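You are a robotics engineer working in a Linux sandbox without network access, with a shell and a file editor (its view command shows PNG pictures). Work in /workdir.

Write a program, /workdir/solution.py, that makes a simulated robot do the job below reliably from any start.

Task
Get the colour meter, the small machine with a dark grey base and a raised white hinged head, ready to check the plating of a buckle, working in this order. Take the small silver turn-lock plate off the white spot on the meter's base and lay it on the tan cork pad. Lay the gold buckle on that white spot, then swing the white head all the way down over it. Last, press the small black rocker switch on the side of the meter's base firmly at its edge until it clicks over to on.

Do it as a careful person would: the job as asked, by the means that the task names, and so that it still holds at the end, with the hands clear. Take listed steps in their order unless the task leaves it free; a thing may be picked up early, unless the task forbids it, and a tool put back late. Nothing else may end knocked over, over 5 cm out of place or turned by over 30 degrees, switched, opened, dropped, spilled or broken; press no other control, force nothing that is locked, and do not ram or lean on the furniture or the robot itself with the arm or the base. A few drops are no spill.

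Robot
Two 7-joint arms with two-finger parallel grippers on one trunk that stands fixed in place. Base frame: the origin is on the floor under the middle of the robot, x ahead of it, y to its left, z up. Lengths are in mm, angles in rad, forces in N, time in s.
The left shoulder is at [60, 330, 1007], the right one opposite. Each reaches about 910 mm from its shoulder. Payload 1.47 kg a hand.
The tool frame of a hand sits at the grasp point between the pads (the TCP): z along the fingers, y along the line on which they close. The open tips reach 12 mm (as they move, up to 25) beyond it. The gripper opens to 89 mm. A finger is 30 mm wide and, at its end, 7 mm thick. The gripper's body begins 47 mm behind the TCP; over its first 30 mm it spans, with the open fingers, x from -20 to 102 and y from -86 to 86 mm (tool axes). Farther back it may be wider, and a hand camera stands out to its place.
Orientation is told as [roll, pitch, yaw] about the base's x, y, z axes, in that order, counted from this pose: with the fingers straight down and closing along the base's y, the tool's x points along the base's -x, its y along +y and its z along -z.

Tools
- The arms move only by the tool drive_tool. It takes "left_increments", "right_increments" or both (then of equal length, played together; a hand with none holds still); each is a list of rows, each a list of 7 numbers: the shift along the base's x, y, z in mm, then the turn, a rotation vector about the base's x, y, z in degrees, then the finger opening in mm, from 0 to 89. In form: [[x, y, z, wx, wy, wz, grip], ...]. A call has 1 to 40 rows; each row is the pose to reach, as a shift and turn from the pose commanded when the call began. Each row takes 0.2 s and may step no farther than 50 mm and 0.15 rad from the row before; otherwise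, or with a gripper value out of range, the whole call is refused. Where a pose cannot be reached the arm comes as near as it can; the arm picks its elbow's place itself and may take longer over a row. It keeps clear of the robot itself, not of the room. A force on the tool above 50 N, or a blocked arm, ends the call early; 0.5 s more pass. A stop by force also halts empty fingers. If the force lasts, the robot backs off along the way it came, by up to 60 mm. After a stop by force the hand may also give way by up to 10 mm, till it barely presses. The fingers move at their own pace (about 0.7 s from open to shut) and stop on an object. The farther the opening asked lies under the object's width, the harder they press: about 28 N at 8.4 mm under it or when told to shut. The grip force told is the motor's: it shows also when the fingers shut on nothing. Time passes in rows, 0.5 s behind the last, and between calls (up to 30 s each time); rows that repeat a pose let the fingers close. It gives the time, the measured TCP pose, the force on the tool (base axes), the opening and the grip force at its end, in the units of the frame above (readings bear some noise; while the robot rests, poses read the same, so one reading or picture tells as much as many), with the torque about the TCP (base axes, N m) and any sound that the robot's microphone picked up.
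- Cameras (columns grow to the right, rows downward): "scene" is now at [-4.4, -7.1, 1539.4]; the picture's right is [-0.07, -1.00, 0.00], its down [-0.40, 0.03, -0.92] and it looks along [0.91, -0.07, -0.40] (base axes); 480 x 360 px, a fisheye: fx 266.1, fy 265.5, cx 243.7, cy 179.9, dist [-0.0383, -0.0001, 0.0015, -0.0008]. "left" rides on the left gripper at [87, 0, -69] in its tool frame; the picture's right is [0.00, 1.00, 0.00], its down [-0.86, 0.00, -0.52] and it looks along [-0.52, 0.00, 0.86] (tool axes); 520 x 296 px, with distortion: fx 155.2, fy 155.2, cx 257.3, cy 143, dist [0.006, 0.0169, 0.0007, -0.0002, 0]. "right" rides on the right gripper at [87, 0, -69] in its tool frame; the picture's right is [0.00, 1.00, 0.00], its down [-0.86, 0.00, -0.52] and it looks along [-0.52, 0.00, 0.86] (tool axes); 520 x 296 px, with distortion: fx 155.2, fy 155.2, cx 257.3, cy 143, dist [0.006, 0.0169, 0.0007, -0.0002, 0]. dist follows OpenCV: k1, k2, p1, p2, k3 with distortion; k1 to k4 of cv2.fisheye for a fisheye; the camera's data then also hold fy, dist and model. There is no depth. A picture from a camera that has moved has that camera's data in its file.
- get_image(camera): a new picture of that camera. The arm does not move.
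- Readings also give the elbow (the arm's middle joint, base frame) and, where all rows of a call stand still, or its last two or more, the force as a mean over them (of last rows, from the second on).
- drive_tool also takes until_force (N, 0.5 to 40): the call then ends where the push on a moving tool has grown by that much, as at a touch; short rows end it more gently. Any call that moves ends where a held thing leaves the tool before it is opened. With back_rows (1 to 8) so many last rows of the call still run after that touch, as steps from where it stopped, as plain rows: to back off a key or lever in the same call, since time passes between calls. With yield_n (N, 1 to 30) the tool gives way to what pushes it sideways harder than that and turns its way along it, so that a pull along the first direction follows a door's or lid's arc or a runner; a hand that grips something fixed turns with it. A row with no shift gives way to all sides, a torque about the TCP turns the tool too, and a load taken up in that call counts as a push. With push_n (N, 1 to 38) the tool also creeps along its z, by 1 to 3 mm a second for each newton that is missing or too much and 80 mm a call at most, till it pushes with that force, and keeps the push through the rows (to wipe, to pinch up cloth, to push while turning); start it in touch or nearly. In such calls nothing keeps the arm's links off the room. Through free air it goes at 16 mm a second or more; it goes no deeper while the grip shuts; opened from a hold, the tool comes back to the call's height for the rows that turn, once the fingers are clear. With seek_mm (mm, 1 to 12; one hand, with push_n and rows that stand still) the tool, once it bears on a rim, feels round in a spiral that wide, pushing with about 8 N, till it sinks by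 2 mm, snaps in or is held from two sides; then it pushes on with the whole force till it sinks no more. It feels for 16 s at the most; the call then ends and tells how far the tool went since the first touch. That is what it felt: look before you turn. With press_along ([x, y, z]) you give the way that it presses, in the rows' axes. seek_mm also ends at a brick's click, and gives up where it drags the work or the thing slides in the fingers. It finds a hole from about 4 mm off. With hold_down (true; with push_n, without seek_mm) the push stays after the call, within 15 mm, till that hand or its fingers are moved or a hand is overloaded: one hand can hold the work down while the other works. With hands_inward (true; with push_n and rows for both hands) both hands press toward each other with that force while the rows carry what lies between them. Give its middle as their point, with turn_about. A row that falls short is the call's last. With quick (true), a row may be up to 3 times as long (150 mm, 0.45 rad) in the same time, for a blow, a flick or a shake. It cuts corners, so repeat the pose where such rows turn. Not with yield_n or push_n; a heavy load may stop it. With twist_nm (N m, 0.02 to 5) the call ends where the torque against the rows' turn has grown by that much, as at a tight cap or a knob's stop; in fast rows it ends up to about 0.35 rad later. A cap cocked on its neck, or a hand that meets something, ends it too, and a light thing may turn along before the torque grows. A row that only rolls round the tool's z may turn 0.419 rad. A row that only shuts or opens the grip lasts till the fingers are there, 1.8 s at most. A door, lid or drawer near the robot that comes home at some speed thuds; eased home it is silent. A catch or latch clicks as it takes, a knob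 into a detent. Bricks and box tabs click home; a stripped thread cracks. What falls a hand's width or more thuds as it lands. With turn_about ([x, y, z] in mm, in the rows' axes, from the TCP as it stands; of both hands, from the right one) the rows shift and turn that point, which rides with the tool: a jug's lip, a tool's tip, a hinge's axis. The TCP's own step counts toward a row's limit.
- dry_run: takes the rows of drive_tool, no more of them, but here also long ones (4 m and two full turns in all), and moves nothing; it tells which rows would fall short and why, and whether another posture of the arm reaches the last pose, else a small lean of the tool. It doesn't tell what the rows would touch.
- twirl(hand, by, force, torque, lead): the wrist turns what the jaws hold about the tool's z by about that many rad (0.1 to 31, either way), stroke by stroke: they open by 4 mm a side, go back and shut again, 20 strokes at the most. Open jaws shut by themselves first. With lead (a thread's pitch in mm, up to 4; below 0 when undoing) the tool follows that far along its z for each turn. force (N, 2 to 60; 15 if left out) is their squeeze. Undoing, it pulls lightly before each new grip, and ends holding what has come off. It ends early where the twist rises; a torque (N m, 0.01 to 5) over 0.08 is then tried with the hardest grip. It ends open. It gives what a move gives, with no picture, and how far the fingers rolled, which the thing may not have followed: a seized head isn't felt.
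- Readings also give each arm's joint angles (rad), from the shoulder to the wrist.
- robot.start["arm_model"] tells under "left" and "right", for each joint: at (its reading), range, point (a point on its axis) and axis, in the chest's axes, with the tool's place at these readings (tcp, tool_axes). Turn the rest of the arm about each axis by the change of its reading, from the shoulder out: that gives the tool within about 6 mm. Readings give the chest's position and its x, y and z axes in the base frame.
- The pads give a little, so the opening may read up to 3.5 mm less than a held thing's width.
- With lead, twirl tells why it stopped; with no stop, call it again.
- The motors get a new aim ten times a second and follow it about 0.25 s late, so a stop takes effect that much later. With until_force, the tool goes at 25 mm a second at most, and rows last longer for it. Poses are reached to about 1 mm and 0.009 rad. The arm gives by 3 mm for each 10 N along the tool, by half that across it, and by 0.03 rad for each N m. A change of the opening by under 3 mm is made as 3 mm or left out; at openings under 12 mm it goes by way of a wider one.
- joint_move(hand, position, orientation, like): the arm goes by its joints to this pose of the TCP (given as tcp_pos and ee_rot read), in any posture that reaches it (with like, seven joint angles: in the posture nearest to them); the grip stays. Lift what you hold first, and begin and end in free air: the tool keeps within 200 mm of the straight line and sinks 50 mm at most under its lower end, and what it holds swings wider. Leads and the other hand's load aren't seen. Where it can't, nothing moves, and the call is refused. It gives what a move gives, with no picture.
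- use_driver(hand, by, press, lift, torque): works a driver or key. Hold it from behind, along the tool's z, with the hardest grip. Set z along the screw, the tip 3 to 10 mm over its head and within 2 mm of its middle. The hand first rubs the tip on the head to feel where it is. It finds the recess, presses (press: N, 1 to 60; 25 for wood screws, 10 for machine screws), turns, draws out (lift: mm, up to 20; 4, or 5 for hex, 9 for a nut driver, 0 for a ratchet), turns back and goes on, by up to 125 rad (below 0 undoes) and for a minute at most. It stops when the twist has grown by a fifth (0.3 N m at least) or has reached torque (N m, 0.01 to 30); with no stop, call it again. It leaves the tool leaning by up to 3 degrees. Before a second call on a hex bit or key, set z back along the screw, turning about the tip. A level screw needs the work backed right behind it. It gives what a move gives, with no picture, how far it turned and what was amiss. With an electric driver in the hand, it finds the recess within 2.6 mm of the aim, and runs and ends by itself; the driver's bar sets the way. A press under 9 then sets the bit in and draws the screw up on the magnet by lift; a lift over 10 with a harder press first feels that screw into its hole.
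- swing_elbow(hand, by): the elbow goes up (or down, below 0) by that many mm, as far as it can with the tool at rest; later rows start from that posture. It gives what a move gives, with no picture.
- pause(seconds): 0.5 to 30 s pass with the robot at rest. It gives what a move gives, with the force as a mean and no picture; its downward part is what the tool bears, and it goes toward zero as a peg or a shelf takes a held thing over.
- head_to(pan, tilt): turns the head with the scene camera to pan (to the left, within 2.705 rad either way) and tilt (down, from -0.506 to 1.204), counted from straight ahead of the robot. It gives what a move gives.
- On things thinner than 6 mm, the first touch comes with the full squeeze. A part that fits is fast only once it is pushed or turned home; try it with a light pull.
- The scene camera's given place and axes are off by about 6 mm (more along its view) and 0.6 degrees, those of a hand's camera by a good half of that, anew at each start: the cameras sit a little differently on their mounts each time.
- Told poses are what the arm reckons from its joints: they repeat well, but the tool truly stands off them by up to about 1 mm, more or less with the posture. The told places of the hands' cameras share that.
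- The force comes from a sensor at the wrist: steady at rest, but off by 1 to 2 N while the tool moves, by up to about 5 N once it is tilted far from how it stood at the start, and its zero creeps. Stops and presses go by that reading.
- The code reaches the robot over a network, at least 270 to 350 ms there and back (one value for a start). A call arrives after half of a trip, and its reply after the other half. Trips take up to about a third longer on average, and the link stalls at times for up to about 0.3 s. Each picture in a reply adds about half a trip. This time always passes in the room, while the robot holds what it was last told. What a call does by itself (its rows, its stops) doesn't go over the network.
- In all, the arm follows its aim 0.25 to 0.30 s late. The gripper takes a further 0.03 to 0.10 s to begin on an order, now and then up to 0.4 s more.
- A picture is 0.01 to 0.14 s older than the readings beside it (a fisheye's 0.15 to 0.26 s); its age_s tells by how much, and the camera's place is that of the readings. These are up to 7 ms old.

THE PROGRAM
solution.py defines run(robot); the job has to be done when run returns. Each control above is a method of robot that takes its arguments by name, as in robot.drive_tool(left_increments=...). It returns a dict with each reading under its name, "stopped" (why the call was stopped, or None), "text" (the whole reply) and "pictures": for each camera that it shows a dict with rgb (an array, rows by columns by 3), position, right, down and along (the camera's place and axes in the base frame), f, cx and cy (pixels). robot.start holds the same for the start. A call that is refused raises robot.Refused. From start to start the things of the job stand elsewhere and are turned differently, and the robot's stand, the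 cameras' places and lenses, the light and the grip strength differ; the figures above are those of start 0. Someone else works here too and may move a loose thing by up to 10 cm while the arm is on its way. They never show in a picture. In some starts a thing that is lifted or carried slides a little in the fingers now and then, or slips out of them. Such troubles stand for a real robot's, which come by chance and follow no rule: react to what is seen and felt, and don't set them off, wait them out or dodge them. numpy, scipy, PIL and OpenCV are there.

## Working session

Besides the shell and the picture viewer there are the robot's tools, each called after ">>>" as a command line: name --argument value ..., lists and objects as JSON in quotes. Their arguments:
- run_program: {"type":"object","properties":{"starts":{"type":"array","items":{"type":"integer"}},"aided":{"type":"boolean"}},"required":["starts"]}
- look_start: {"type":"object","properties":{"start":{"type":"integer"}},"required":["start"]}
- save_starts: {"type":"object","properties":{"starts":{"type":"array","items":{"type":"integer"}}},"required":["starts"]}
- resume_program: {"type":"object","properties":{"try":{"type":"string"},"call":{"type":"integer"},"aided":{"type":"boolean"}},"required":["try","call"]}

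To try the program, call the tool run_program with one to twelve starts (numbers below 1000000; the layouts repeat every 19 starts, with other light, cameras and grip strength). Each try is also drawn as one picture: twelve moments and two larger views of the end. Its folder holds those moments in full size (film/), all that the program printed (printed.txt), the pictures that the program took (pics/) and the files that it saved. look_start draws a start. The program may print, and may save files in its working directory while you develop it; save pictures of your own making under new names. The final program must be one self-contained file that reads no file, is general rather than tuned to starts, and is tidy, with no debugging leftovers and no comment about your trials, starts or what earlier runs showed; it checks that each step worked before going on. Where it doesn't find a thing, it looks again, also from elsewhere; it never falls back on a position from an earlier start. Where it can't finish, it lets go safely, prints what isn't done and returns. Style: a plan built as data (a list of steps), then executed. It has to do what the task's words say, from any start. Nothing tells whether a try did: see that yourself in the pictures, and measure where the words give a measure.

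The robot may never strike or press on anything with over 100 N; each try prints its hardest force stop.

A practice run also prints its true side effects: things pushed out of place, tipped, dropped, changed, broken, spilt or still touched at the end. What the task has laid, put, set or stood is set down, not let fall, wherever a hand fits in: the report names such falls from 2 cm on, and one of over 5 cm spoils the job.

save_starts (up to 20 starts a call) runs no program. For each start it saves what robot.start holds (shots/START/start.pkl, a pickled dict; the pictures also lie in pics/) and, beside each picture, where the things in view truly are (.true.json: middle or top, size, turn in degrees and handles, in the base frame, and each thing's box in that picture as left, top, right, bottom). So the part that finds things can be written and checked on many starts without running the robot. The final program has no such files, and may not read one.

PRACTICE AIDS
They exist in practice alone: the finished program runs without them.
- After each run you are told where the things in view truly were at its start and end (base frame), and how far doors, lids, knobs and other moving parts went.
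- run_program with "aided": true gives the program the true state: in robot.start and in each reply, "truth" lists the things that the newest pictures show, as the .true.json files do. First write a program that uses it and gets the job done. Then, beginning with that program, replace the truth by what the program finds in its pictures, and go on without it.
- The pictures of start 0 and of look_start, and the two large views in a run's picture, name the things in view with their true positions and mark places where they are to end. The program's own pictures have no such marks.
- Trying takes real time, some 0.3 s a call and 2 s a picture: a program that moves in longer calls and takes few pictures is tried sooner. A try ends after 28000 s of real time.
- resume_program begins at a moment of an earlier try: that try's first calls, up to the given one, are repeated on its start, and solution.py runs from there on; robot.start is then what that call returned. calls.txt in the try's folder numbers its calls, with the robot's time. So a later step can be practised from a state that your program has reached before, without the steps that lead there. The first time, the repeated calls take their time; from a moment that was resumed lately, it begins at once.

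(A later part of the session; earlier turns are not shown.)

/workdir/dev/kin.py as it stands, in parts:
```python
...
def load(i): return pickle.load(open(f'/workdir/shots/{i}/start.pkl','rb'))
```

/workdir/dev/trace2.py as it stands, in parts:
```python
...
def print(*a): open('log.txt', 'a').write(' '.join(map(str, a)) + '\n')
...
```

>>> run_program --starts '[36,37,38]' --aided true

```text
start 36: the program ran to its end; ended at 178 s after 69 calls; force stops 0; side effects: none; picture: runs/020_start36/film.png
truly, at the start (base frame, mm): turn-lock plate middle [685.0, 0.0, 1033.0], turned -90.0 degrees; cork pad middle [823.0, -252.0, 1004.0], turned 91.0 degrees; buckle middle [668.0, 346.0, 1002.0], turned -35.0 degrees; colour meter stage top [685.0, 0.0, 1025.0], turned -180.0 degrees; colour meter head middle [751.0, 0.0, 1148.0], turned to 64.5 degrees (shut 0.0, open 65.0)
truly, at the end (base frame, mm): turn-lock plate middle [816.0, -251.0, 1016.0], turned -89.0 degrees; cork pad middle [823.0, -252.0, 1004.0], turned 91.0 degrees; buckle middle [684.0, -1.0, 1027.0], turned -42.0 degrees; colour meter stage top [685.0, 0.0, 1025.0], turned -180.0 degrees; colour meter head middle [712.0, 0.0, 1077.0], turned to 2.0 degrees (shut 0.0, open 65.0); colour meter switch middle [730.0, -76.0, 1013.0], turned to 7.0 degrees (shut -7.0, open 7.0)
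truly, parts that move: colour meter head turns from 0 (shut) to 65 (open) degrees: 64.5 at the start, 2 to 64.5 on the way, 2 at the end; counting scale tare key slides from 0 (shut) to 2 (open) mm: -0 at the start, -0 to -0 on the way, -0 at the end; sample key slides from 0 (shut) to 2 (open) mm: -0 at the start, -0 to -0 on the way, -0 at the end; colour meter switch turns from -7 (shut) to 7 (open) degrees: -7 at the start, -7 to 7 on the way, 7 at the end; counting scale pan slides from -2 (shut) to 12 (open) mm: 0.5 at the start, 0.5 to 0.5 on the way, 0.5 at the end

start 37: the program ran to its end; ended at 180 s after 69 calls; force stops 0; side effects: none; picture: runs/020_start37/film.png
truly, at the start (base frame, mm): turn-lock plate middle [685.0, 50.0, 1033.0], turned -90.0 degrees; cork pad middle [735.0, -176.0, 1004.0], turned 19.0 degrees; buckle middle [659.0, 464.0, 1002.0], turned 36.0 degrees; colour meter stage top [685.0, 50.0, 1025.0], turned -180.0 degrees; colour meter head middle [751.0, 50.0, 1148.0], turned to 64.5 degrees (shut 0.0, open 65.0)
truly, at the end (base frame, mm): turn-lock plate middle [739.0, -179.0, 1016.0], turned -93.0 degrees; cork pad middle [735.0, -176.0, 1004.0], turned 19.0 degrees; buckle middle [680.0, 49.0, 1027.0], turned 0.0 degrees; colour meter stage top [685.0, 50.0, 1025.0], turned -180.0 degrees; colour meter head middle [712.0, 50.0, 1077.0], turned to 2.0 degrees (shut 0.0, open 65.0); colour meter switch middle [730.0, -26.0, 1013.0], turned to 7.0 degrees (shut -7.0, open 7.0)
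truly, parts that move: colour meter head turns from 0 (shut) to 65 (open) degrees: 64.5 at the start, 2 to 64.5 on the way, 2 at the end; counting scale tare key slides from 0 (shut) to 2 (open) mm: -0 at the start, -0 to -0 on the way, -0 at the end; sample key slides from 0 (shut) to 2 (open) mm: -0 at the start, -0 to -0 on the way, -0 at the end; colour meter switch turns from -7 (shut) to 7 (open) degrees: -7 at the start, -7 to 7 on the way, 7 at the end; counting scale pan slides from -2 (shut) to 12 (open) mm: 0.5 at the start, 0.5 to 0.5 on the way, 0.5 at the end

start 38: the program ran to its end; ended at 234 s after 87 calls; force stops 0; side effects: none; picture: runs/020_start38/film.png
truly, at the start (base frame, mm): turn-lock plate middle [735.0, 50.0, 1033.0], turned -90.0 degrees; cork pad middle [872.0, -211.0, 1004.0], turned 59.0 degrees; buckle middle [657.0, 418.0, 1002.0], turned -70.0 degrees; colour meter stage top [735.0, 50.0, 1025.0], turned -180.0 degrees; colour meter head middle [801.0, 50.0, 1148.0], turned to 64.5 degrees (shut 0.0, open 65.0)
truly, at the end (base frame, mm): cork pad middle [872.0, -211.0, 1004.0], turned 59.0 degrees; buckle middle [735.0, 50.0, 1027.0], turned -88.0 degrees; colour meter head middle [762.0, 51.0, 1077.0], turned to 1.9 degrees (shut 0.0, open 65.0); colour meter switch middle [780.0, -25.0, 1013.0], turned to 7.0 degrees (shut -7.0, open 7.0)
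truly, parts that move: colour meter head turns from 0 (shut) to 65 (open) degrees: 64.5 at the start, 1.9 to 64.5 on the way, 1.9 at the end; counting scale tare key slides from 0 (shut) to 2 (open) mm: -0 at the start, -0 to -0 on the way, -0 at the end; sample key slides from 0 (shut) to 2 (open) mm: -0 at the start, -0 to -0 on the way, -0 at the end; colour meter switch turns from -7 (shut) to 7 (open) degrees: -7 at the start, -7 to 7 on the way, 7 at the end; counting scale pan slides from -2 (shut) to 12 (open) mm: 0.5 at the start, 0.5 to 0.5 on the way, 0.5 at the end
```

```bash
cd /workdir && for s in 36 37 38; do echo == $s; cut -c1-170 runs/020_start$s/log.txt; done
```

```text
== 36
  [1] t=6.4 colour meter: 0.68 at [ 686.6    9.1 1025. ] 0 | cork pad: 0.91 at [ 144.3 -254.3  -25. ] 93 err [8.8 7.4 0. ] 2 | buckle: 0.44 at [-14.5 345.9 -25. ] 143 err
Done: find the meter, the pad and the buckle.
  [2] t=17.6 mount right [0.6 1.4 1. ] (0.1s)
  [2] t=17.6 right colour meter: 0.74 at [ 684.4    0.2 1024.3] -0 err [-0.6  0.2 -0.7] -0 (0.6s)
  [3] t=17.6 right cork pad: 0.81 at [ 137.3 -250.2  -25. ] 90 err [-3.1  1.1 -0.7] -1 (0.4s)
  [4] t=17.6 right turn-lock plate: 1.16 at [3.  0.4 0. ] 88 err [ 2.4  0.6 -0.7] -2 (1.0s)
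   grasp right  az -2 tilt 35 roll -0 w 60 way 1 gaps [12. 25.] 0.4s
  [5] t=22.4 right turn-lock plate: 1.17 at [ 4.8 -0.1  0. ] 90 err [ 4.2  0.1 -0.7] -0 (1.0s)
  [5] t=31.3 felt 1.1 -> 1000.4 (0.0s)
  [6] t=37.0 right cork pad: 0.85 at [ 141.4 -250.7  -25. ] 91 err [1.  0.5 0.4] 0 (0.4s)
  [7] t=46.6 right cork pad: 0.85 at [ 140.7 -251.   -25. ] 91 err [0.3 0.2 0.4] 0 (0.4s)
  [8] t=46.6 right turn-lock plate: 0.89 at [ 133.7 -250.6  -17. ] 92 err [ 0.3 -0.4  0.4] 1 (1.0s)
Done: lay the turn-lock plate on the cork pad.
  [9] t=59.1 mount left [ 1.7 -1.5 -0.1] (0.1s)
  [9] t=59.1 left colour meter: 0.84 at [ 684.6   -0.4 1025.4] -0 err [-0.4 -0.4  0.4] -0 (0.6s)
  [10] t=59.1 MISS left buckle: 0.05 at [ 88.  260.7 -25. ] 94 err [106.4 -86.3   0.4] -51 (0.3s)
  [11] t=75.3 left buckle: 0.96 at [-21.  345.4 -25. ] 147 err [-2.1 -0.9  0.4] 2 (0.8s)
   grasp left  az -33 tilt 35 roll -0 w 55 way 1 gaps [12. 25.] 0.5s
  [12] t=78.5 left buckle: 0.97 at [-21.1 346.  -25. ] 146 err [-2.1 -0.3  0.4] 1 (0.7s)
  [12] t=86.9 felt -0.3 -> 1000.1 (0.0s)
  [13] t=91.8 left colour meter: 0.74 at [ 683.8    0.2 1025.1] -0 err [-1.2  0.2  0.1] -0 (0.7s)
  [14] t=99.9 left colour meter: 0.70 at [ 683.1   -0.6 1025.1] -1 err [-1.9 -0.6  0.1] -1 (0.6s)
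  [15] t=99.9 left buckle: 0.79 at [-1.  -0.4  0. ] 137 err [-2.  -0.1  0.1] -1 (0.7s)
Done: lay the buckle on the white spot.
  [16] t=137.7 head 1.5 true 2.0 (0.1s)
Done: swing the head down over the buckle.
  [17] t=146.3 right colour meter: 0.57 at [ 685.6    0.4 1025.1] -1 err [0.6 0.4 0.1] -1 (0.5s)
  !! 165.3 drive_tool right stopped in row 19 (right hand): the force on the tool changed by as much as was asked; the commanded pose now lies on the row's line, as far a
Done: press the rocker switch on.
Done: take the hands clear.
== 37
  [1] t=6.0 colour meter: 0.66 at [ 686.9   51.6 1025. ] 1 | cork pad: 0.91 at [  58.6 -228.3  -25. ] 20 err [12.6 -0.1  0. ] 1 | buckle: 0.35 at [-19.5 417.9 -25. ] 32 e
Done: find the meter, the pad and the buckle.
  [2] t=17.9 mount right [ 0.9  3.1 -2.8] (0.1s)
  [2] t=17.9 right colour meter: 0.74 at [ 683.9   49.3 1025.6] -0 err [-1.1 -0.7  0.6] -0 (0.7s)
  [3] t=17.9 right cork pad: 0.86 at [  53.9 -228.1  -25. ] 19 err [ 2.8 -2.8  0.6] 0 (0.4s)
  [4] t=17.9 right turn-lock plate: 1.11 at [0.4 0.1 0. ] 93 err [-0.7 -0.6  0.6] 3 (1.1s)
   grasp right  az 3 tilt 35 roll -0 w 60 way 1 gaps [12. 25.] 0.3s
  [5] t=23.1 right turn-lock plate: 1.18 at [0.8 0.1 0. ] 92 err [-0.3 -0.6  0.6] 2 (0.9s)
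  [5] t=32.0 felt -1.0 -> 999.7 (0.0s)
  [6] t=36.3 right cork pad: 0.85 at [  54.  -224.8  -25. ] 19 err [ 2.9  0.5 -0.3] -0 (0.5s)
  [7] t=46.1 right cork pad: 0.80 at [  55.9 -225.8  -25. ] 19 err [ 4.8 -0.5 -0.3] 0 (0.3s)
  [8] t=46.1 right turn-lock plate: 0.96 at [  56.3 -229.2  -17. ] 87 err [ 1.2 -1.  -0.3] 0 (0.9s)
Done: lay the turn-lock plate on the cork pad.
  [9] t=57.9 mount left [ 0.8 -0.2 -4.4] (0.1s)
  [9] t=57.9 left colour meter: 0.86 at [ 686.1   48.9 1024.7] 0 err [ 1.1 -1.1 -0.3] 0 (0.7s)
  [10] t=57.9 MISS left buckle: 0.04 at [  9.1 287.8 -25. ] 94 err [  35.9 -127.3   -0.3] 58 (0.3s)
  [11] t=74.4 left buckle: 1.13 at [-24.7 413.1 -25. ] 34 err [ 1.9 -2.  -0.3] -2 (0.8s)
   grasp left posture-3 az 34 tilt 35 roll -0 w 55 way 1 gaps [12. 20.] 0.3s
  [12] t=89.9 left buckle: 1.15 at [-23.1 416.2 -25. ] 36 err [ 3.5  1.1 -0.3] -0 (0.8s)
  [12] t=98.3 felt 0.6 -> 1000.3 (0.0s)
  [13] t=103.8 left colour meter: 0.74 at [ 685.6   48.9 1025.3] 0 err [ 0.6 -1.1  0.3] 0 (0.5s)
  [14] t=111.8 left colour meter: 0.77 at [ 686.1   49.1 1025.3] -0 err [ 1.1 -0.9  0.3] -0 (0.5s)
  [15] t=111.8 left buckle: 1.02 at [-4.  -1.8  0. ] 2 err [ 2.1 -0.6  0.3] 2 (0.8s)
Done: lay the buckle on the white spot.
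  [16] t=138.7 head 1.5 true 2.0 (0.1s)
Done: swing the head down over the buckle.
  [17] t=147.3 right colour meter: 0.56 at [ 684.    49.4 1025.3] -0 err [-1.  -0.6  0.3] -0 (0.5s)
  !! 167.3 drive_tool right stopped in row 20 (right hand): the force on the tool changed by as much as was asked; the commanded pose now lies on the row's line, as far a
Done: press the rocker switch on.
Done: take the hands clear.
== 38
  [1] t=6.8 colour meter: 0.66 at [ 759.4   55.8 1025. ] -0 | cork pad: 0.92 at [ 149.8 -269.   -25. ] 58 err [35.9 -3.   0. ] -1 | buckle: 0.47 at [-74.2 378.3 -25. ] 11
Done: find the meter, the pad and the buckle.
  [2] t=18.9 mount right [ 5.5  2.1 -0.7] (0.1s)
  [2] t=18.9 right colour meter: 0.78 at [ 734.    49.5 1025.7] 0 err [-1.  -0.5  0.7] 0 (0.7s)
  [3] t=18.9 right cork pad: 0.68 at [ 139.7 -265.8  -25. ] 59 err [ 1.8 -5.3  0.7] 0 (0.3s)
  [4] t=18.9 right turn-lock plate: 1.39 at [ 2.1 -0.1  0. ] 90 err [ 1.1 -0.6  0.7] 0 (0.9s)
   grasp right  az 0 tilt 35 roll -0 w 60 way 1 gaps [12. 25.] 0.5s
  [5] t=24.4 MISS right turn-lock plate: 0.75 at [43.7 18.2  0. ] 48 err [-27.4   0.8   0.7] -45 (1.0s)
  [6] t=28.0 MISS right turn-lock plate: 0.66 at [34.6 24.5  0. ] 83 err [-36.4   7.    0.7] -10 (0.9s)
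  [7] t=31.1 MISS right turn-lock plate: 0.70 at [31.6 23.5  0. ] 114 err [-39.5   6.    0.7] 21 (0.9s)
  [8] t=35.0 right turn-lock plate: 0.92 at [71.4 17.4  0. ] 90 err [ 0.4 -0.1  0.7] -3 (1.1s)
   grasp NONE 0.3s
   drag right  az 0 tilt 60 roll -150 w 0 way 1 gaps [11. 25.] 1.6s
  [9] t=45.1 right turn-lock plate: 1.29 at [71.5 16.7  0. ] 94 err [ 0.5 -0.8  0.7] 1 (0.8s)
  [10] t=61.4 right turn-lock plate: 1.09 at [ 2.6 -0.4  0. ] 93 err [ 0.6 -0.9  0.7] 3 (0.9s)
   grasp right  az 3 tilt 35 roll -0 w 60 way 1 gaps [12. 25.] 0.6s
  [11] t=69.5 right turn-lock plate: 1.32 at [ 2.9 -0.6  0. ] 93 err [ 0.9 -1.1  0.7] 3 (1.1s)
  [11] t=79.2 felt -0.4 -> 1000.3 (0.0s)
  !! 81.4 drive_tool right stopped in row 6 (right hand): the held thing left the tool; the commanded pose is now the measured one None 
  [12] t=81.4 MISS right cork pad: 0.03 at [  10.  -241.7  -25. ] 82 err [-128.    18.8    0.3] 23 (0.3s)
  [13] t=86.4 right cork pad: 0.61 at [ 139.9 -259.   -25. ] 58 err [1.9 1.5 0.3] -1 (0.4s)
  [14] t=95.3 right cork pad: 0.83 at [ 139.9 -259.5  -25. ] 58 err [1.9 1.  0.3] -1 (0.4s)
  [15] t=95.3 right turn-lock plate: 0.93 at [ 115.9 -284.6  -17. ] 90 err [ 1.9 -1.   0.3] -0 (1.1s)
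Done: lay the turn-lock plate on the cork pad.
  [16] t=109.2 mount left [-0.3  2.1  2.2] (0.1s)
  [16] t=109.2 left colour meter: 0.86 at [ 734.6   49.4 1025.3] -0 err [-0.4 -0.6  0.3] -0 (0.7s)
  [17] t=109.2 MISS left buckle: 0.05 at [ 10.8 278.2 -25. ] 169 err [ 88.7 -90.4   0.3] 59 (0.3s)
  [18] t=126.8 left buckle: 0.89 at [-80.  367.8 -25. ] 109 err [-1.9 -0.7  0.3] -1 (0.7s)
   grasp left posture-3 az 19 tilt 35 roll -0 w 63 way 1 gaps [12. 25.] 0.3s
  [19] t=142.0 left buckle: 0.92 at [-80.4 367.6 -25. ] 111 err [-2.3 -0.9  0.3] 1 (0.7s)
  [19] t=150.7 felt 0.2 -> 1000.5 (0.0s)
  [20] t=156.0 left colour meter: 0.79 at [ 733.7   49.9 1025.5] -0 err [-1.3 -0.1  0.5] -0 (0.5s)
  [21] t=164.3 left colour meter: 0.76 at [ 733.8   49.2 1025.5] -0 err [-1.2 -0.8  0.5] -0 (0.5s)
  [22] t=164.3 left buckle: 0.75 at [ 0.5 -0.7  0. ] 91 err [-0.7 -0.6  0.5] -1 (0.7s)
Done: lay the buckle on the white spot.
  [23] t=191.5 head 1.0 true 1.9 (0.1s)
Done: swing the head down over the buckle.
  [24] t=200.4 right colour meter: 0.55 at [ 734.9   49.4 1025.5] -0 err [-0.1 -0.6  0.5] -0 (0.5s)
  !! 220.4 drive_tool right stopped in row 20 (right hand): the force on the tool changed by as much as was asked; the commanded pose now lies on the row's line, as far a
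Done: press the rocker switch on.
Done: take the hands clear.
```

```bash
cd /workdir && sed -n 20,42p runs/020_start38/trace.txt | cut -c1-210; cat dev/mont.py; python dev/mont.py runs/020_start38 05_right 08_right 09_right 12_right 15_right 24_right
```

```text
79.2 drive_tool right n=2 uf= p=[737.2, 48.7, 1053.4] r=[0.002, -0.607, 0.049] F=[1.0, 0.0, 1.3] w=42.0 q=[0.543, 0.744, 0.072, 0.949, -0.424, 0.949, -2.447]  
81.4 drive_tool right n=24 uf= p=[709.4, -13.3, 1064.1] r=[0.003, -0.613, 0.037] F=[0.9, -0.6, 0.6] w=22.0 q=[0.457, 0.469, 0.079, 1.361, -0.426, 0.798, -2.443]  stopped in row 6 (right hand): the held thing le
86.4 drive_tool right n=15 uf= p=[848.7, -234.7, 1065.4] r=[0.002, -0.615, -0.005] F=[0.9, -0.1, -1.7] w=22.0 q=[0.072, 0.78, 0.136, 0.887, -0.229, 0.876, -2.908]  
90.4 drive_tool right n=24 uf=3 p=[848.7, -233.7, 1049.6] r=[0.002, -0.611, -0.005] F=[0.8, -0.1, -1.3] w=22.0 q=[0.068, 0.773, 0.136, 0.942, -0.236, 0.833, -2.897]  stopped in row 11 (right hand): the force on
91.5 drive_tool right n=1 uf= p=[848.7, -233.8, 1050.4] r=[0.002, -0.613, -0.005] F=[0.9, -0.2, -1.3] w=22.0 q=[0.068, 0.773, 0.136, 0.941, -0.236, 0.833, -2.897]  
93.2 drive_tool right n=2 uf= p=[848.7, -233.7, 1050.4] r=[0.002, -0.613, -0.005] F=[0.8, -0.2, -1.0] w=56.1 q=[0.068, 0.773, 0.136, 0.941, -0.236, 0.833, -2.897]  
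95.3 drive_tool right n=5 uf= p=[778.5, -233.8, 1125.5] r=[0.002, -0.613, -0.005] F=[1.0, 0.2, -1.2] w=56.1 q=[0.035, 0.445, 0.166, 1.25, -0.22, 0.853, -2.88]  
102.5 drive_tool right n=18 uf= p=[379.9, -330.3, 1180.1] r=[0.002, -0.524, -0.433] F=[0.7, -0.2, -1.0] w=56.1 q=[-0.003, -0.857, 0.11, 2.288, -0.176, 1.25, -2.604]  
104.1 joint_move left n= uf= p=[380.1, 329.6, 1179.7] r=[0.011, -0.522, 0.436] F=[-0.2, 1.0, 0.6] w=88.9 q=[0.021, -0.846, 0.106, 2.283, -0.201, 1.262, -2.576]  
109.2 drive_tool left n=17 uf= p=[689.3, 50.2, 1127.2] r=[-0.009, -0.612, 0.0] F=[0.4, 0.8, 0.8] w=60.1 q=[0.201, 0.354, 0.372, 1.372, -0.511, 0.935, -2.426]  
116.7 drive_tool left n=18 uf= p=[380.0, 330.0, 1179.2] r=[-0.006, -0.522, 0.436] F=[-0.1, 1.0, 0.0] w=60.1 q=[0.017, -0.855, 0.099, 2.29, -0.188, 1.251, -2.588]  
123.5 joint_move left n= uf= p=[380.8, 329.7, 1180.3] r=[0.005, -0.525, -0.442] F=[0.4, 0.8, 0.3] w=60.1 q=[0.028, -0.857, -0.124, 2.288, 0.161, 1.246, 2.611]  
126.8 drive_tool left n=11 uf= p=[616.3, 428.4, 1100.4] r=[-0.009, -0.609, 0.005] F=[0.1, 0.9, 0.4] w=60.1 q=[-0.077, -0.127, -0.124, 2.04, 0.18, 0.637, 2.829]  
131.6 drive_tool left n=12 uf= p=[379.9, 329.7, 1180.4] r=[0.007, -0.525, -0.436] F=[0.3, 0.9, 0.1] w=60.1 q=[0.024, -0.86, -0.12, 2.29, 0.161, 1.244, 2.616]  
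138.5 joint_move left n= uf= p=[380.5, 329.9, 1180.4] r=[-0.002, -0.52, 0.434] F=[0.0, 0.7, 0.2] w=60.1 q=[0.033, -0.848, 0.093, 2.283, -0.201, 1.258, -2.58]  
142.0 drive_tool left n=12 uf= p=[636.7, 411.3, 1062.6] r=[0.004, -0.611, 0.339] F=[-0.2, 0.8, 0.2] w=62.7 q=[-0.021, -0.045, -0.089, 2.059, -0.265, 0.546, -2.728]  
145.5 drive_tool left n=2 uf=3 p=[655.1, 417.6, 1035.1] r=[0.003, -0.613, 0.339] F=[0.0, 0.7, 0.6] w=62.7 q=[-0.03, 0.042, -0.096, 2.042, -0.271, 0.473, -2.723]  
147.9 drive_tool left n=10 uf=3 p=[655.6, 417.1, 1025.6] r=[-0.004, -0.609, 0.335] F=[-0.2, 1.1, 1.0] w=63.1 q=[-0.033, 0.052, -0.096, 2.058, -0.253, 0.447, -2.74]  stopped in row 8 (left hand): the force on th
149.0 drive_tool left n=1 uf= p=[655.4, 416.6, 1026.5] r=[-0.006, -0.609, 0.335] F=[0.0, 0.6, 0.4] w=62.7 q=[-0.033, 0.051, -0.096, 2.056, -0.25, 0.447, -2.742]  
150.7 drive_tool left n=2 uf= p=[655.9, 417.5, 1028.3] r=[-0.005, -0.614, 0.335] F=[-0.8, 1.0, 3.3] w=45.1 q=[-0.033, 0.049, -0.096, 2.058, -0.255, 0.443, -2.738]  
156.0 drive_tool left n=21 uf= p=[732.5, 49.5, 1063.6] r=[-0.002, -0.616, 0.008] F=[0.1, 0.5, 0.0] w=45.1 q=[0.347, 0.494, 0.148, 1.33, -0.469, 0.808, -2.435]  
159.6 drive_tool left n=23 uf=3 p=[733.3, 49.4, 1053.3] r=[-0.002, -0.616, 0.01] F=[0.1, 0.9, 1.1] w=45.1 q=[0.347, 0.499, 0.147, 1.349, -0.478, 0.784, -2.423]  stopped in row 8 (left hand): the force on the to
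160.7 drive_tool left n=1 uf= p=[733.3, 49.3, 1053.3] r=[-0.002, -0.616, 0.01] F=[0.1, 1.0, 0.9] w=45.1 q=[0.347, 0.499, 0.147, 1.349, -0.478, 0.784, -2.423]  
import sys,cv2,numpy as np,pickle
run=sys.argv[1]; o=[]
for n in sys.argv[2:]:
    if n.endswith('.png'): im=cv2.imread(f'{run}/pics/{n}')
    else: im=pickle.load(open(f'{run}/{n}.pkl','rb'))['pic']['rgb'][...,::-1]
    if im.shape[0]==296: im=im[::-1,::-1]
    else: im=cv2.resize(im,(395,296))
    t=np.zeros((296,520,3),np.uint8); t[:,:im.shape[1]]=im; cv2.putText(t,n,(3,290),0,.5,(0,255,0),1); o.append(t)
while len(o)%3: o.append(o[0]*0)
cv2.imwrite('/workdir/pics/z.png',np.vstack([np.hstack(o[i:i+3]) for i in range(0,len(o),3)]))
```

View /workdir/pics/z.png

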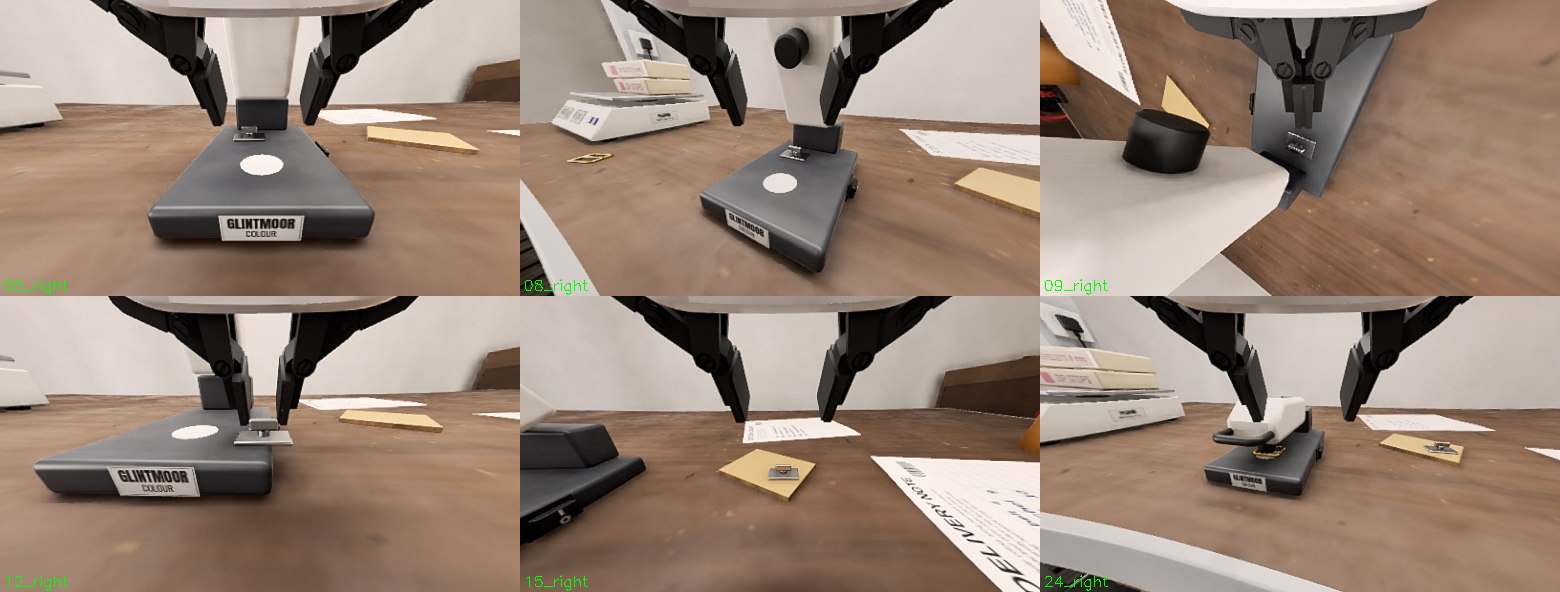

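```bash
cd /workdir && cut -c1-190 runs/015_start33/log.txt | head -30; ls runs/015_start33; python - <<'E'
import pickle,glob
for f in sorted(glob.glob('runs/015_start33/*.pkl'))[5:8]:
    d=pickle.load(open(f,'rb'))
    for t in d['truth'] or []:
        if 'plate' in t['name']: print(f,t)
E
cat dev/t6.py; python dev/mont.py runs/015_start33 06_right 07_right 08_right 09_right 10_right 11_right
```

```text
  [1] t=6.7 colour meter: 0.65 at [ 694.1   94.2 1025. ] -0 | cork pad: 0.90 at [  34.1 -305.   -25. ] 6 err [11.8 -8.9  0. ] -0 | buckle: 0.39 at [-111.   492.3  -25. ] 94 err [18.8 -0.4  0
Done: find the meter, the pad and the buckle.
  [2] t=20.2 mount right [-0.9  3.1  1.1] (0.1s)
  [2] t=20.2 right colour meter: 0.77 at [ 683.9  100.9 1025.2] -0 err [-41.1  40.9   0.2] 90 (0.6s)
  [3] t=20.2 MISS right cork pad: 0.29 at [  27.7 -297.7  -25. ] 7 err [-6.1  5.   0.2] 1 (0.3s)
  [4] t=25.6 right cork pad: 0.88 at [  34.2 -302.5  -25. ] 6 err [0.3 0.2 0.2] -0 (0.4s)
  [5] t=25.6 MISS right turn-lock plate: 0.69 at [ 47.5 -71.5   0. ] 89 err [ 46.  -70.9   0.2] -1 (0.8s)
  [6] t=31.4 right turn-lock plate: 1.30 at [ 0.1 -0.3  0. ] 93 err [-1.   0.6  0.2] 3 (1.2s)
   grasp right  az 3 tilt 35 w 60 way 1 gaps [12. 25.] 0.3s
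  [7] t=34.7 right turn-lock plate: 1.23 at [ 1.  -0.3  0. ] 90 err [-0.1  0.5  0.2] 0 (1.0s)
  [7] t=43.9 felt 0.5 -> 1000.7 (0.0s)
  !! 46.3 drive_tool right stopped in row 8 (right hand): the held thing left the tool; the commanded pose is now the measured one None 
  [8] t=48.4 MISS right turn-lock plate: 0.64 at [ 15.9 -92.  -25. ] 45 err [ 6.3 -5.2  0.7] -45 TILT 46 (1.1s)
  [9] t=51.5 MISS right turn-lock plate: 0.74 at [ 17.9 -91.3 -25. ] 40 err [ 8.3 -4.5  0.7] -50 TILT 46 (1.3s)
  [10] t=69.5 MISS right turn-lock plate: 0.81 at [ 18.6 -80.5 -25. ] 64 err [9.  6.3 0.7] -26 TILT 46 (1.2s)
  [11] t=87.3 MISS right turn-lock plate: 0.59 at [-42.5   1.3   0. ] -2 err [-51.6  88.4  25.7] 88 TILT 46 (1.2s)
  [12] t=91.1 MISS right turn-lock plate: 0.53 at [ 46.5 -31.3   0. ] 148 err [37.2 55.2 25.7] 58 TILT 46 (1.2s)
  [13] t=94.8 MISS right turn-lock plate: 0.72 at [ 5.1 16.   0. ] 133 err [ -3.9 102.9  25.7] 43 TILT 46 (1.1s)
  [14] t=111.7 mount left [ 2.3  0.3 -3.6] (0.1s)
  [14] t=111.7 MISS left turn-lock plate: 0.62 at [-51.5  67.8   0. ] -1 err [-60.2 155.   25.7] 89 TILT 46 (1.1s)
  [15] t=115.8 MISS left turn-lock plate: 0.51 at [ 40.4 455.2 -25. ] 2 err [ 34.  541.8   0.7] -88 TILT 46 (1.1s)
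  [16] t=120.3 MISS left turn-lock plate: 0.59 at [100.4  73.5   0. ] 175 err [ 91.8 159.7  25.7] 85 TILT 46 (1.3s)
  [17] t=131.1 MISS right turn-lock plate: 0.67 at [-48.6 -57.1   0. ] 91 err [-58.   30.1  25.7] 1 TILT 46 (1.3s)
  [18] t=135.3 MISS right turn-lock plate: 0.71 at [  -4.8 -435.8  -25. ] -7 err [ -16.5 -348.9    0.7] 83 TILT 46 (1.2s)
  [19] t=139.7 MISS right turn-lock plate: 0.59 at [ 257.  -246.7  -25. ] 127 err [ 246.4 -161.4    0.7] 37 TILT 46 (1.3s)
  [20] t=156.2 colour meter: 0.70 at [ 696.3   95.  1025.7] -1 err [-28.7  35.    0.7] 89 | cork pad: 0.90 at [  36.9 -305.1  -25. ] 6 err [11.6 -8.7  0.7] -0 | buckle: 0.38 at [-122.4  488.
  [21] t=169.4 right colour meter: 0.86 at [ 683.2  100.9 1025.7] -1 err [-41.8  40.9   0.7] 89 (0.6s)
  [22] t=172.7 MISS right turn-lock plate: 0.71 at [ 19.4 -92.5 -25. ] 41 err [ 8.7 -5.8  0.7] -49 TILT 46 (1.2s)
  [23] t=190.7 MISS right turn-lock plate: 0.80 at [ 22.7 -74.5 -25. ] 60 err [12.2 12.1  0.7] -30 TILT 46 (1.3s)
  [24] t=209.4 MISS right turn-lock plate: 0.57 at [-41.6  -8.6   0. ] -0 err [-51.5  78.7  25.7] 90 TILT 46 (1.2s)
01_scene.pkl
02_right.pkl
03_right.pkl
04_right.pkl
05_right.pkl
06_right.pkl
07_right.pkl
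08_right.pkl
09_right.pkl
10_right.pkl
11_right.pkl
12_right.pkl
13_right.pkl
14_left.pkl
15_left.pkl
16_left.pkl
17_right.pkl
18_right.pkl
19_right.pkl
20_scene.pkl
21_right.pkl
22_right.pkl
23_right.pkl
24_right.pkl
25_right.pkl
26_right.pkl
27_left.pkl
28_left.pkl
29_left.pkl
30_right.pkl
31_right.pkl
32_right.pkl
calls.txt
film
film.png
log.txt
pics
printed.txt
solution.py
trace.txt
runs/015_start33/06_right.pkl {'name': 'turn-lock plate', 'centre': [685.0, 100.0, 1033.0], 'size': [42.0, 28.0, 17.0], 'yaw': -90.0, 'tilt': 0, 'foot_top_z': [1025.0, 1042.0]}
runs/015_start33/07_right.pkl {'name': 'turn-lock plate', 'centre': [685.0, 100.0, 1033.0], 'size': [42.0, 28.0, 17.0], 'yaw': -90.0, 'tilt': 0, 'foot_top_z': [1025.0, 1042.0]}
runs/015_start33/08_right.pkl {'name': 'turn-lock plate', 'centre': [693.0, 14.0, 1021.0], 'size': [42.0, 28.0, 17.0], 'yaw': -90.0, 'tilt': 46, 'foot_top_z': [1000.0, 1042.0]}
from ev import *
class BM:
    def from_clutter(b,p): return np.full(len(p),99.)
    from_edge=from_clutter
def mk(n):
    st=pickle.load(open(f'/workdir/shots/{n}/start.pkl','rb')); T={t['name']:t for t in __import__('json').load(open(f'/workdir/shots/{n}/pics/000_scene.true.json'))['things']}
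    class R: start=st
    j=s.Job(R); w=j.workplace; w.meter=s.Place(np.array(T['colour meter stage']['top']),0); w.bench_map=BM()
    w.things={k:place(T[k.name]) for k in(s.PAD,s.PLATE,s.BUCKLE)}
    for h in j.hands: h.parked=True
    return j
if __name__=='__main__':
  for n in range(19):
    j=mk(n); w=j.workplace; w.head_angle=2; w.things[s.PLATE]=s.Place(w.things[s.PAD].at+8*s.Z)
    m,inw=j.planner.rocker_press(j.hands[1:])
    if m is None: print(n,None); continue
    c=s.tip_corners(0)@m.pose.axes.T+m.pose.at
    print(n,w.meter.at,m.pose.axes.T.round(2).tolist(),j.planner.gaps(m.pose),len(m.way),m.posture[1][6].round(1))
  print(w.meter.to_local(c))
```

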